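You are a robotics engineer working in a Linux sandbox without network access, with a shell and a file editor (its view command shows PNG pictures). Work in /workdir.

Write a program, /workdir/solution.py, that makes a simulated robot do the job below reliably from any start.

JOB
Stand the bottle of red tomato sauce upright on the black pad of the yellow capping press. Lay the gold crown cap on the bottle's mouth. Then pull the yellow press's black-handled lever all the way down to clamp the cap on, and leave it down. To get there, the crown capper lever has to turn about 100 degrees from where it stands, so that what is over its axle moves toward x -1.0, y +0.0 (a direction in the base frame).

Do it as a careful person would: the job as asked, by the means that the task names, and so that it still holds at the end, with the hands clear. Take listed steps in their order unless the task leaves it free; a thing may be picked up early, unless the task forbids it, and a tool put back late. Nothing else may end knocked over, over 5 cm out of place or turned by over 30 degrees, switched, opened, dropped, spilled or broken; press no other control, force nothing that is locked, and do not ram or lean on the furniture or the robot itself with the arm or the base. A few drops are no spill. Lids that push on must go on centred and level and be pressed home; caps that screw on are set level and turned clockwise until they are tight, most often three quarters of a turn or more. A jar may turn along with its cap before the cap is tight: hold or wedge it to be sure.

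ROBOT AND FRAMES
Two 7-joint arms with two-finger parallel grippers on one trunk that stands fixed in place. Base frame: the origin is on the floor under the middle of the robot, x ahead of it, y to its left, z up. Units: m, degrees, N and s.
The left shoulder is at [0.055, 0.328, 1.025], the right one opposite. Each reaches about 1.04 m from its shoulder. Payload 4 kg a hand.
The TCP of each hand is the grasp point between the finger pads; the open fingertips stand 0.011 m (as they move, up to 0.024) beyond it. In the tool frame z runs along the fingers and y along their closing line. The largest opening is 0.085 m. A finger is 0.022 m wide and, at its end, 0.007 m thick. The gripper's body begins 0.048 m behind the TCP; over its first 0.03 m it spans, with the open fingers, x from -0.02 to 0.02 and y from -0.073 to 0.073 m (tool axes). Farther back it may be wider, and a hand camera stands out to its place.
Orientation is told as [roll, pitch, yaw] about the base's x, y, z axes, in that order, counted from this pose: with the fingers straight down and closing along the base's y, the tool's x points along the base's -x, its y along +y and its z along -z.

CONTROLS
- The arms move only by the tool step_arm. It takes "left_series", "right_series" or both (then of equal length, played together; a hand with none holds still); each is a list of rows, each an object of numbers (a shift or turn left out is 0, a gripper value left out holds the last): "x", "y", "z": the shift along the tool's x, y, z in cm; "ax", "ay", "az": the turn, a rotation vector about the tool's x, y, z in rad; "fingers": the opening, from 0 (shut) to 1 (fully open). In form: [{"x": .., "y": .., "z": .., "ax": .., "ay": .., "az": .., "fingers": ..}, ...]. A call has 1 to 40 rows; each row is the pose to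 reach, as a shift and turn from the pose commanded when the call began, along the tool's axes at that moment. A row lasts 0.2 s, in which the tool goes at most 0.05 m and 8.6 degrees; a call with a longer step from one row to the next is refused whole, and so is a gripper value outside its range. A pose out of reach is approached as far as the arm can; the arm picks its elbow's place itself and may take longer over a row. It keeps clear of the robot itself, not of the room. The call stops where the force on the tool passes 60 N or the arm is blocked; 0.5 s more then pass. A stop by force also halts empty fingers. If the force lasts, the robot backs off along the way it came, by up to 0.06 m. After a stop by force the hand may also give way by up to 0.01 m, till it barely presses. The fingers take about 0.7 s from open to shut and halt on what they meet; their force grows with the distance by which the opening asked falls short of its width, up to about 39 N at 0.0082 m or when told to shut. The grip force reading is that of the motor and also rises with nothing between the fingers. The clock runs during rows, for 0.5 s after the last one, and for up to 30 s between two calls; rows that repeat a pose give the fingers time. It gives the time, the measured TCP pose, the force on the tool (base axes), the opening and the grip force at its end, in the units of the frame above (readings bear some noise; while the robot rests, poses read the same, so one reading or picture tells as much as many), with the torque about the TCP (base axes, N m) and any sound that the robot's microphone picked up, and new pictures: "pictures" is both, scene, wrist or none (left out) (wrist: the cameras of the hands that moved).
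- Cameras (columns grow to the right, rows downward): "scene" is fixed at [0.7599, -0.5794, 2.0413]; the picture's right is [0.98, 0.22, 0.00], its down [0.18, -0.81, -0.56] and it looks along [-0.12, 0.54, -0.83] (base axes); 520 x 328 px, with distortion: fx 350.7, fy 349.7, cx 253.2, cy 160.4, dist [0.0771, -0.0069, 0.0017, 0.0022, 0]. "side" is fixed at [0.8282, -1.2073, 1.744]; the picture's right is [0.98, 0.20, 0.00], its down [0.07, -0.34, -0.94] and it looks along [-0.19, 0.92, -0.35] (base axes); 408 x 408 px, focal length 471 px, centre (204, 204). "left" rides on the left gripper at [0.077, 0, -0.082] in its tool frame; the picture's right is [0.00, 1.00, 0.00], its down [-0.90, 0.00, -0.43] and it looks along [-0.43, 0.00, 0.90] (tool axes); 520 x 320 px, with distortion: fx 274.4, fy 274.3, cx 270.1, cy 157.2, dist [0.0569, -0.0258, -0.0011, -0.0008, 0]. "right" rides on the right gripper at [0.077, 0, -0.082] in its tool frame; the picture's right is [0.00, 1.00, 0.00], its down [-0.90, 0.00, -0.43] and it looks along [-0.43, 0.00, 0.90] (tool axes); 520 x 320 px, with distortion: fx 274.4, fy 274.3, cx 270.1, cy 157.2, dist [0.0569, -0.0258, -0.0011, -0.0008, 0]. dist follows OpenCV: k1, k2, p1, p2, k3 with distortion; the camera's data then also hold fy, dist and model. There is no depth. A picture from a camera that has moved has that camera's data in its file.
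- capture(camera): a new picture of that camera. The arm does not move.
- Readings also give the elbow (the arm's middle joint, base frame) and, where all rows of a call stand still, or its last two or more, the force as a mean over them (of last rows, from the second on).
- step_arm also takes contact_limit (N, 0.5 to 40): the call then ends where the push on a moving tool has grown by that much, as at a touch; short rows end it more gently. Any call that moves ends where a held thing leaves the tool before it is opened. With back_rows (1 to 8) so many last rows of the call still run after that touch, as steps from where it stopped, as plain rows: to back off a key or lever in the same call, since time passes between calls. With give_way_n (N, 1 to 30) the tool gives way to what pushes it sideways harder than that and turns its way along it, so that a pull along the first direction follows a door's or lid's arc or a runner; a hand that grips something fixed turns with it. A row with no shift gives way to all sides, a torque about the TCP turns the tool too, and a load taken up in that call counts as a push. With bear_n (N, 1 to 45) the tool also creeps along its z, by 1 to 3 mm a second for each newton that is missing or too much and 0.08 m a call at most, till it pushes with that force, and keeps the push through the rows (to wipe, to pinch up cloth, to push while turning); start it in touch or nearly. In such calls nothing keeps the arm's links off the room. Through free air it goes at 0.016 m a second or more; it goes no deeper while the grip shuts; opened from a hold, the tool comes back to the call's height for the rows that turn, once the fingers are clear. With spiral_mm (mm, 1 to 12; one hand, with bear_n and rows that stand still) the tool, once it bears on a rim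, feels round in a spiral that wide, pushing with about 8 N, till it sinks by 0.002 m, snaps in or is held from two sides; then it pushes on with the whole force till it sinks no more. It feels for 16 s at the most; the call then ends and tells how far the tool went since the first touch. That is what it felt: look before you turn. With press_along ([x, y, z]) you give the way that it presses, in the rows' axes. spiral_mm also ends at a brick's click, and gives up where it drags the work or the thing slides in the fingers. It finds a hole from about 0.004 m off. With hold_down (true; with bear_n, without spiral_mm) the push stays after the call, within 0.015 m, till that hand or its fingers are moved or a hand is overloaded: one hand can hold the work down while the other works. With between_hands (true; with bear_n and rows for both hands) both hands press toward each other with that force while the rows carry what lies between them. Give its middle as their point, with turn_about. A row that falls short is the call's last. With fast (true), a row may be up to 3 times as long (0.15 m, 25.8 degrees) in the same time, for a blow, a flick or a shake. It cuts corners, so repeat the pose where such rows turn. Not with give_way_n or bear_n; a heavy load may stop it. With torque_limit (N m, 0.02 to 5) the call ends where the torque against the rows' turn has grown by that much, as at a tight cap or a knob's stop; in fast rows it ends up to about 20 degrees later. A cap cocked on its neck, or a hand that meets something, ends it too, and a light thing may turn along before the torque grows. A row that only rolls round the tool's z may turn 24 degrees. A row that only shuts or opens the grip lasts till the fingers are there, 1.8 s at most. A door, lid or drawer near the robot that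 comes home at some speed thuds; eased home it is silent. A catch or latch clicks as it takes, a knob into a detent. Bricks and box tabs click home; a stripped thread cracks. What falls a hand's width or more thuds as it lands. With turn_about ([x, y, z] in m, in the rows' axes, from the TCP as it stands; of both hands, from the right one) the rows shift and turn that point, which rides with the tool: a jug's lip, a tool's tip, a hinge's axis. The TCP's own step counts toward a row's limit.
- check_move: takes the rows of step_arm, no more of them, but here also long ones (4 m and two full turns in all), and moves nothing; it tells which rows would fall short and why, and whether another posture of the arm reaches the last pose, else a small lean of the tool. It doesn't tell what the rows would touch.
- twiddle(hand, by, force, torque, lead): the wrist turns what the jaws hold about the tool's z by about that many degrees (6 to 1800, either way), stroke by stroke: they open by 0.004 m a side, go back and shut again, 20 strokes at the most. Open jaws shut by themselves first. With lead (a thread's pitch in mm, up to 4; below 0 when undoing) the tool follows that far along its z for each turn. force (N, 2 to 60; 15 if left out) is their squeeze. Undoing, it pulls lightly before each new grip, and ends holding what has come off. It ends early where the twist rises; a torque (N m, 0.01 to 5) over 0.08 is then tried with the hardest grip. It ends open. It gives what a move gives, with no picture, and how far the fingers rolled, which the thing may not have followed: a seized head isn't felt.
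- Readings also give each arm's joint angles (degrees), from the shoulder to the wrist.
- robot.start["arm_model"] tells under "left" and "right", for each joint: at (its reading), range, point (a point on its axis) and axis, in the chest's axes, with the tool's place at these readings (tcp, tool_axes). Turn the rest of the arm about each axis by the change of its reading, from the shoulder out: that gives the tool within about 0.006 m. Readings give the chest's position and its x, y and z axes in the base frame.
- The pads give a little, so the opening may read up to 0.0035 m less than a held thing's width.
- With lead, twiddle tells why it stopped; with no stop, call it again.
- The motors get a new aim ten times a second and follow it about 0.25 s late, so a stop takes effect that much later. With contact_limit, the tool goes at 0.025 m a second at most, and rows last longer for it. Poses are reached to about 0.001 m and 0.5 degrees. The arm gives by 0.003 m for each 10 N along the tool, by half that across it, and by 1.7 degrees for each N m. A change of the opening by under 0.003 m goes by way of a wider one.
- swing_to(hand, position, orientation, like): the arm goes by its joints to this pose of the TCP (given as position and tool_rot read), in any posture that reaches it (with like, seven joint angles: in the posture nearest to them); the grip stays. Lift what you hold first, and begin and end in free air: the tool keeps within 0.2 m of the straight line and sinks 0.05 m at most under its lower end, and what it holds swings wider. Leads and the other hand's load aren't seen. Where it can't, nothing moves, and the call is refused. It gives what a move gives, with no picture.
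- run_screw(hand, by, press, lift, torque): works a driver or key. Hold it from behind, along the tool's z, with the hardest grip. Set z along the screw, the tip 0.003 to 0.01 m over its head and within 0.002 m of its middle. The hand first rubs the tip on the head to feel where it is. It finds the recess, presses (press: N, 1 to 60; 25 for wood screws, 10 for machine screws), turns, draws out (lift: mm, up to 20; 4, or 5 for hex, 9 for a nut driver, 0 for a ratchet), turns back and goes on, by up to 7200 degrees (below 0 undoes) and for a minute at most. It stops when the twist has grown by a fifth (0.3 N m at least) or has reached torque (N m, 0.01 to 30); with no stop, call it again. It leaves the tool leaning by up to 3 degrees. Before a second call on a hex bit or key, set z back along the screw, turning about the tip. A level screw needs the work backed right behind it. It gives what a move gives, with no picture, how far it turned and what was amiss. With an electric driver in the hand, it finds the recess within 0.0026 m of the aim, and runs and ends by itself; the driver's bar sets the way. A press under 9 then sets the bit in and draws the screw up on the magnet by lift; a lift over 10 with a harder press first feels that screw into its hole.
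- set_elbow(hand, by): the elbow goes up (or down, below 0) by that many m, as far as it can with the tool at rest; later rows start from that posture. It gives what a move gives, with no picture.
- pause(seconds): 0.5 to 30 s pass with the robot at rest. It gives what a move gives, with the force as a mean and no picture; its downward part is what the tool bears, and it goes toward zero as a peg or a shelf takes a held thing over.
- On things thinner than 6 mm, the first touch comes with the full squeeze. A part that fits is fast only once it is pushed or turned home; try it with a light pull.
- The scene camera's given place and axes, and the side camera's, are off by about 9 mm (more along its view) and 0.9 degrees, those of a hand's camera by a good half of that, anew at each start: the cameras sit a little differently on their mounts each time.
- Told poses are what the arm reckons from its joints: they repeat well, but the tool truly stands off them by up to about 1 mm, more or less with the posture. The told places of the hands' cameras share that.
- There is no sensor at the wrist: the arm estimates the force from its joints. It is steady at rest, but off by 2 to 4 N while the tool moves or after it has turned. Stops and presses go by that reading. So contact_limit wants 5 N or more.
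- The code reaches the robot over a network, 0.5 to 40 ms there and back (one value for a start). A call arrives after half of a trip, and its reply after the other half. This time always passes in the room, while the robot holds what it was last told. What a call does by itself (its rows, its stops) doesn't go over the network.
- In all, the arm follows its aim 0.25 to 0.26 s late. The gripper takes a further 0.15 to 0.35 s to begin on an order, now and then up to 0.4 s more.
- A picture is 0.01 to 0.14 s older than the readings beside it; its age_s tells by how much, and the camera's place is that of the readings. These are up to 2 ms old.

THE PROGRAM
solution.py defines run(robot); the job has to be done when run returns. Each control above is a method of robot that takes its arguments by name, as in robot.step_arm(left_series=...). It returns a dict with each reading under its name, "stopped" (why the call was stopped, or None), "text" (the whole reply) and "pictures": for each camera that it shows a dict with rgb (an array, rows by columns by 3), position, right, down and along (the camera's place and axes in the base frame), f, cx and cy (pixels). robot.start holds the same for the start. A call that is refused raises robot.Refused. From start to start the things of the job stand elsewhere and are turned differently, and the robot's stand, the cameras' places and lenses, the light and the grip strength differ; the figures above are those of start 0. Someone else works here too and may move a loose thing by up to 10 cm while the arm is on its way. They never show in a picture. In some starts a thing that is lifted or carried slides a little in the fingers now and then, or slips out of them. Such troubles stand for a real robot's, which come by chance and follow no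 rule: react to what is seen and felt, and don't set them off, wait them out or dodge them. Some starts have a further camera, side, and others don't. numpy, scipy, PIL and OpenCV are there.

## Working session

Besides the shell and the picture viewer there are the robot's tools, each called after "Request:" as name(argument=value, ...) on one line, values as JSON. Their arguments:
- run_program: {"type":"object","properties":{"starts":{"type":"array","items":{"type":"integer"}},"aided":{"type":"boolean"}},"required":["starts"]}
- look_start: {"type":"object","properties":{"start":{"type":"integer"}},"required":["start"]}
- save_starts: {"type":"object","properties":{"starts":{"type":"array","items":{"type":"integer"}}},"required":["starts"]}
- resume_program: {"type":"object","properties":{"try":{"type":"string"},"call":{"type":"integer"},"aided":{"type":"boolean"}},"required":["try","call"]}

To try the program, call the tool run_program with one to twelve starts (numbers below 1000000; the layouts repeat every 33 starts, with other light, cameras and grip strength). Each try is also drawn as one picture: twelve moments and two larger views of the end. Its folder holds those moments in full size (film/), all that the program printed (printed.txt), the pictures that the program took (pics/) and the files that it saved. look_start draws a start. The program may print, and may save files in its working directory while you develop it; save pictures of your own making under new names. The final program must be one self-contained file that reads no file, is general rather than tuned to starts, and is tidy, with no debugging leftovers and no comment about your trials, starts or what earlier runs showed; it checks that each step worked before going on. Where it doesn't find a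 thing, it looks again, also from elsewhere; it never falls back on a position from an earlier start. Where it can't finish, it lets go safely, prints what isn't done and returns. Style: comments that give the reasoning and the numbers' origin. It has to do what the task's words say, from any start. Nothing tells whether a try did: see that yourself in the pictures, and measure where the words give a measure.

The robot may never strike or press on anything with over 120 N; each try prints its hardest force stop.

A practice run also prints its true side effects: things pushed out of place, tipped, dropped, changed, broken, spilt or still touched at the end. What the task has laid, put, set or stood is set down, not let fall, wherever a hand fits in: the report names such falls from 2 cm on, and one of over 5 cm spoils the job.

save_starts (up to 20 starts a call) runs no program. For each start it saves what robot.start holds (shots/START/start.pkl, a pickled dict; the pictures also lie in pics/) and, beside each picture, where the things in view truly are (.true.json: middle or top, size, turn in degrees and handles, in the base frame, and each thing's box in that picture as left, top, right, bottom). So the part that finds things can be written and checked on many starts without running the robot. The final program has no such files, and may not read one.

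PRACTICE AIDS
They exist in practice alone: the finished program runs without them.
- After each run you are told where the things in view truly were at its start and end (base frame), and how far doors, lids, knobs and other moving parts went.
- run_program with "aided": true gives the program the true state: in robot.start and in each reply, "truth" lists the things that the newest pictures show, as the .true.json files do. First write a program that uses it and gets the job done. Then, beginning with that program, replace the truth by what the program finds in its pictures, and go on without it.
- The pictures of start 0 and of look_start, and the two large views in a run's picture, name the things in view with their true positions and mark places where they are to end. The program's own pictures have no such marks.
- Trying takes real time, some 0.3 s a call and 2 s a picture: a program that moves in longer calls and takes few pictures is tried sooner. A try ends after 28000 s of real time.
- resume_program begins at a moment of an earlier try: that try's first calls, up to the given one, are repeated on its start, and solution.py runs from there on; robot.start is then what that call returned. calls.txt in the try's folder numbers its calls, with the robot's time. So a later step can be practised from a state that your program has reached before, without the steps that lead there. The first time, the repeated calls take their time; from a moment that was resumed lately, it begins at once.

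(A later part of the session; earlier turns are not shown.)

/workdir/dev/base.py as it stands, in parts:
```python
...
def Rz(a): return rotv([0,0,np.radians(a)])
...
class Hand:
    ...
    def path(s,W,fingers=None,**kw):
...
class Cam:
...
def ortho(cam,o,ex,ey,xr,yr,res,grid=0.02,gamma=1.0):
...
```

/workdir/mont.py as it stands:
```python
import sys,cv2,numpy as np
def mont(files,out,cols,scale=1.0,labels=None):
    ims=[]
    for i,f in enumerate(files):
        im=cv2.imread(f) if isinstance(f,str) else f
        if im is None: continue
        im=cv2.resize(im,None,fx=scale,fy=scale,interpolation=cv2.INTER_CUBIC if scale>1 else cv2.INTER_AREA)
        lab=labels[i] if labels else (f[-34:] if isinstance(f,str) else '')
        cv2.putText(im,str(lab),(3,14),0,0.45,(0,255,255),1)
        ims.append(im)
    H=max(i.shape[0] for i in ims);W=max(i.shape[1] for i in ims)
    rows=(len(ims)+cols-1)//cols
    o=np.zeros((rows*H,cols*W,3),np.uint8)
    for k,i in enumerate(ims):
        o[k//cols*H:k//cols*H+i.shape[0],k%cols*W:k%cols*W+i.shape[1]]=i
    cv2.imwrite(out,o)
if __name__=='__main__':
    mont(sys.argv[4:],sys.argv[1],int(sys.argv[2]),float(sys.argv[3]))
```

View /workdir/v/m1.png

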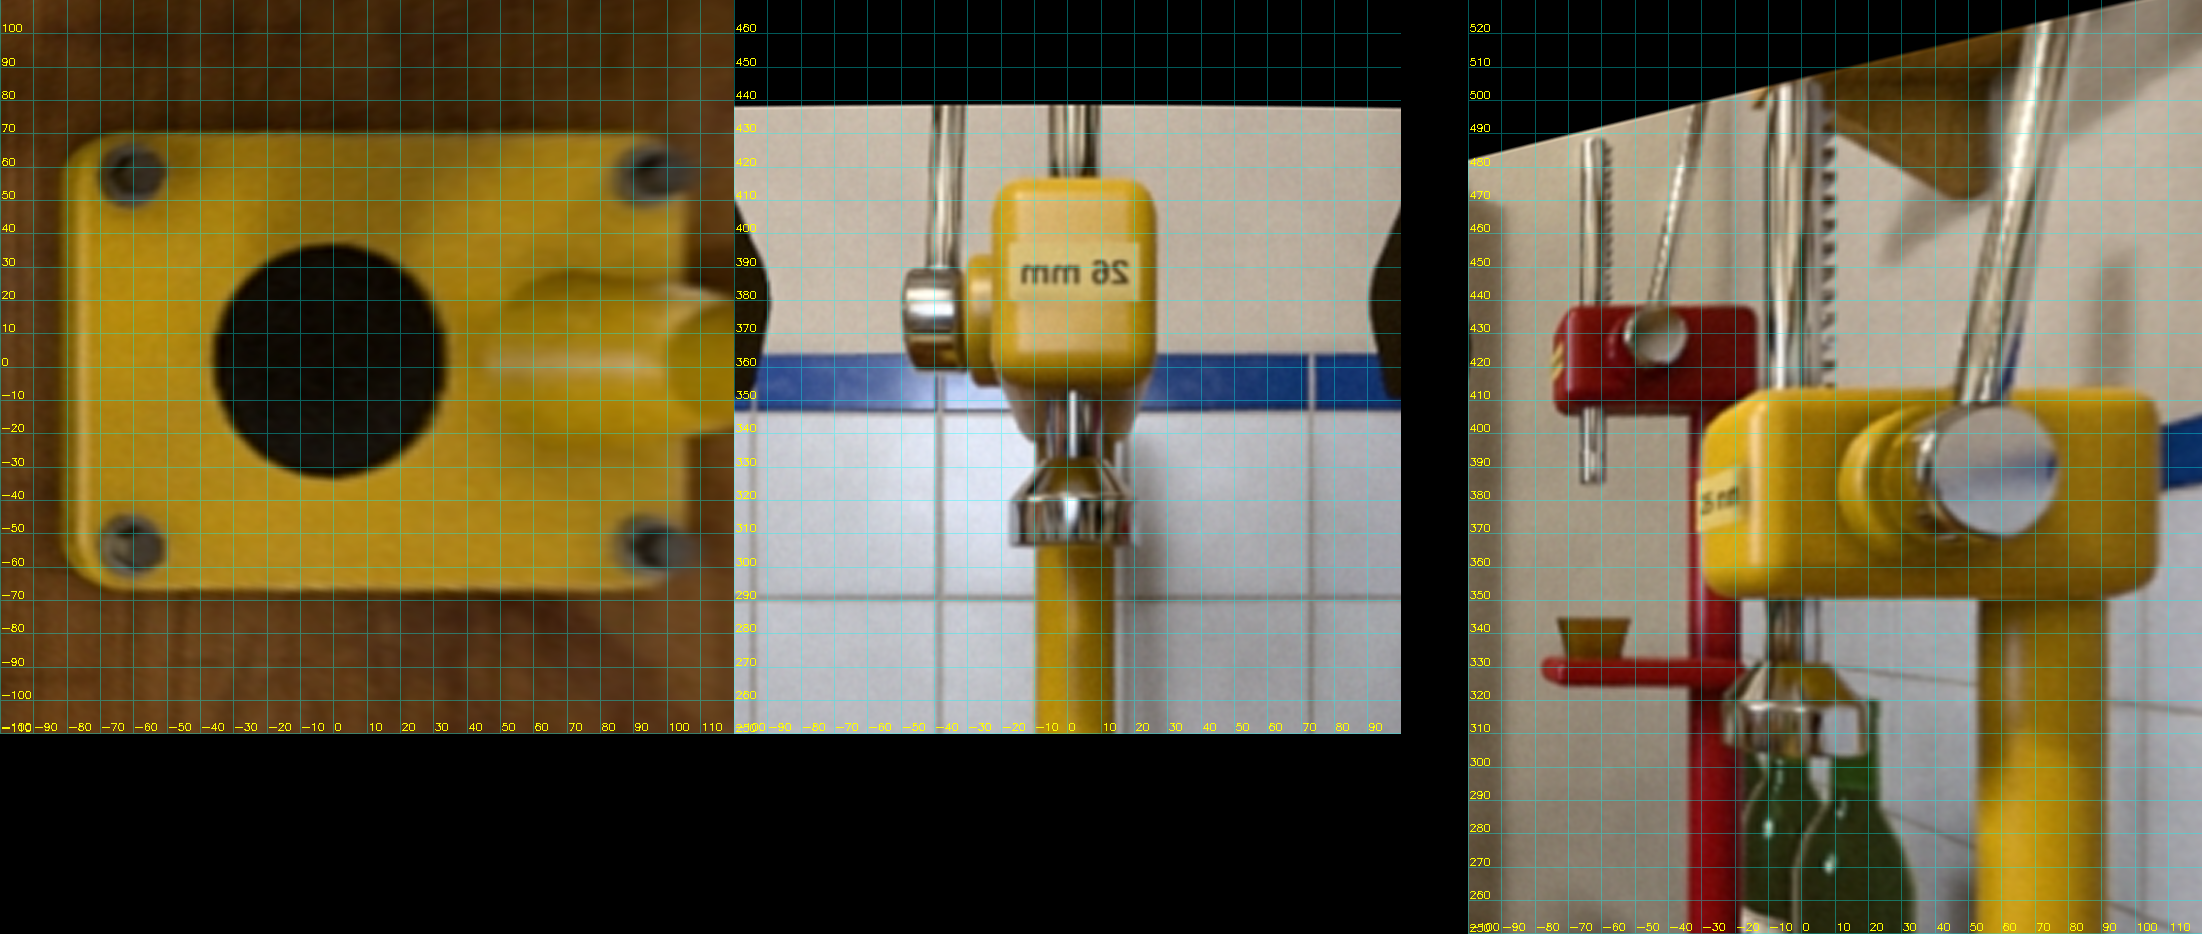

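```bash
cd /workdir/dev; cat > tr.py <<'E'
import json,glob,pickle,numpy as np
from base import *
def truth(s):
    T={}
    for f in glob.glob(f'/workdir/shots/{s}/pics/*.true.json'):
        for x in json.load(open(f))['things']: T.setdefault(x['name'],x)
    return T
def start(s): return pickle.load(open(f'/workdir/shots/{s}/start.pkl','rb'))
def frame(s):
    p=truth(s)['capper bottle stand']; return np.array(p['top'])-[0,0,0.01],Rz(p['yaw']+90)
E
cat > an4.py <<'E'
from tr import *
import sys;sys.path.insert(0,'..')
from mont import mont
ims=[]
for s in (2,21,0,15):
    o,R=frame(s);c=Cam(start(s)['pictures']['scene'])
    ims.append(ortho(c,o,-R[:,1],R[:,0],(-0.7,1.2),(-0.4,0.55),0.002,0.1,gamma=0.7))
mont(ims,'../v/m1.png',2)
ims=[]
for s in (6,16):
    o,R=frame(s);c=Cam(start(s)['pictures']['scene'])
    ims.append(ortho(c,o,-R[:,1],R[:,2],(-0.7,1.2),(-0.1,1.1),0.002,0.1,gamma=0.7))
for s,cam in ((0,'side'),(5,'side')):
    o,R=frame(s);c=Cam(start(s)['pictures'][cam])
    ims.append(ortho(c,o+R[:,1]*0.26,R[:,0],R[:,2],(-1.2,0.7),(-0.1,1.1),0.002,0.1,gamma=0.7))
mont(ims,'../v/m2.png',2)
E
python3 an4.py
```

```text
(no output)
```

View /workdir/v/m1.png

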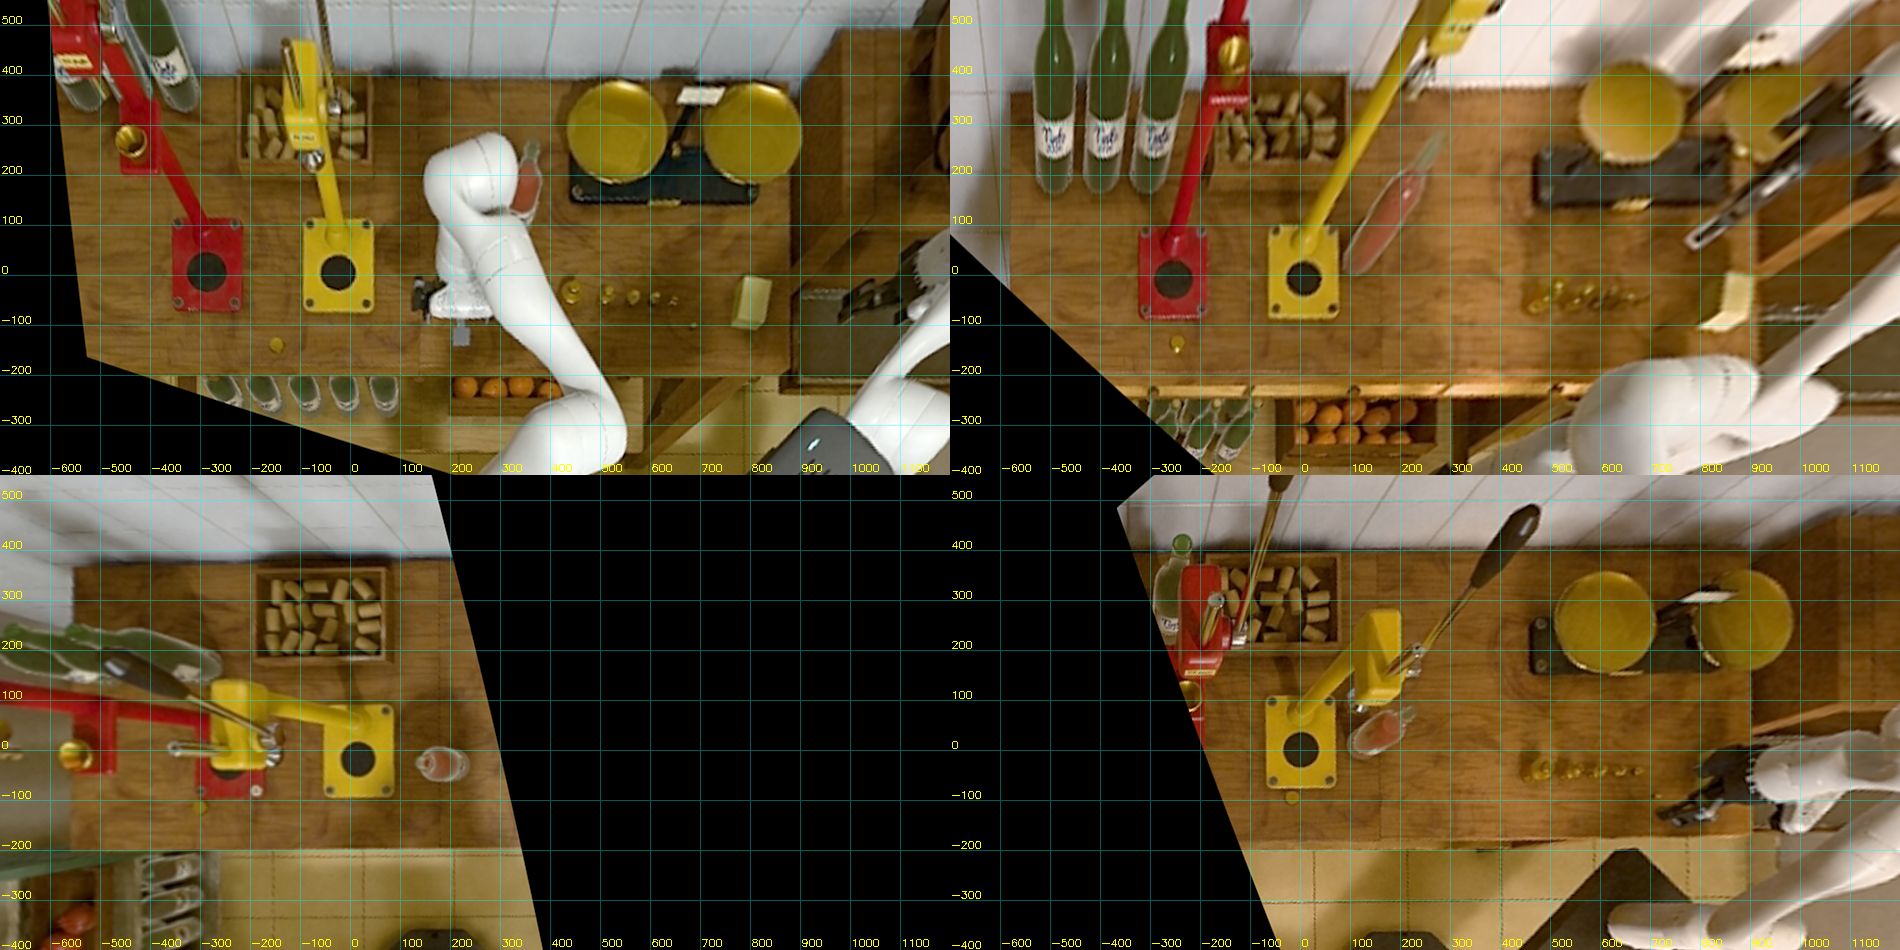

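View /workdir/v/m2.png

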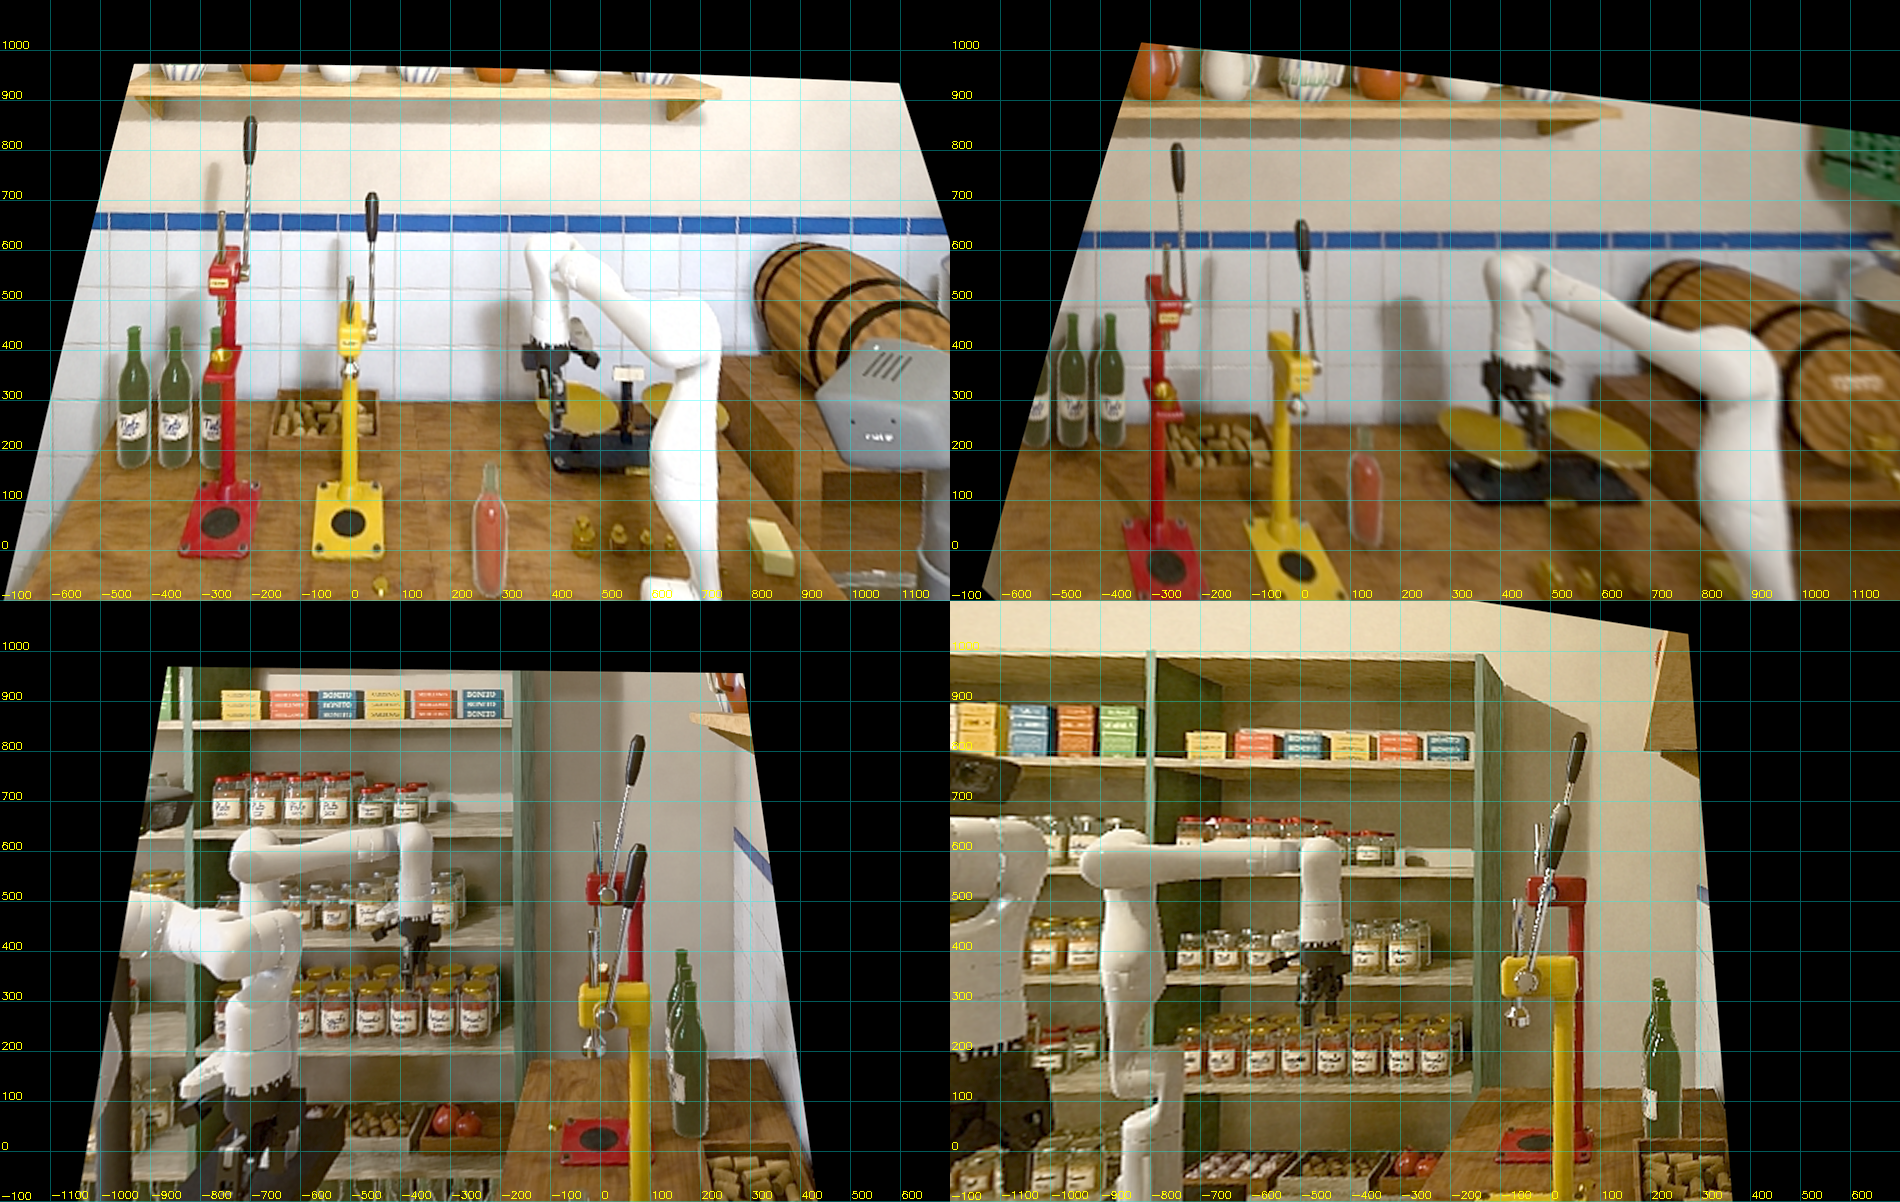

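```bash
cd /workdir/dev; cat > an5.py <<'E'
from tr import *
import sys;sys.path.insert(0,'..')
from mont import mont
ims=[]
for s in (14,19):
    c=Cam(start(s)['pictures']['scene'])
    ims.append(ortho(c,(0,0,0.74),(0,-1,0),(1,0,0),(-0.7,0.7),(-0.35,0.35),0.002,0.1,gamma=0.6))
for s,cam in ((7,'side'),(14,'scene')):
    c=Cam(start(s)['pictures'][cam])
    ims.append(ortho(c,(0,0,0),(0,1,0),(0,0,1),(-0.7,0.7),(0.6,1.8),0.002,0.1,gamma=0.6))
mont(ims,'../v/m1.png',2)
for s,cam in ((7,'side'),(14,'scene')): print(start(s)['pictures'][cam]['position'])
E
python3 an5.py
```

```text
[1.254  0.5397 1.7011]
[1.077  0.5763 2.0778]
```

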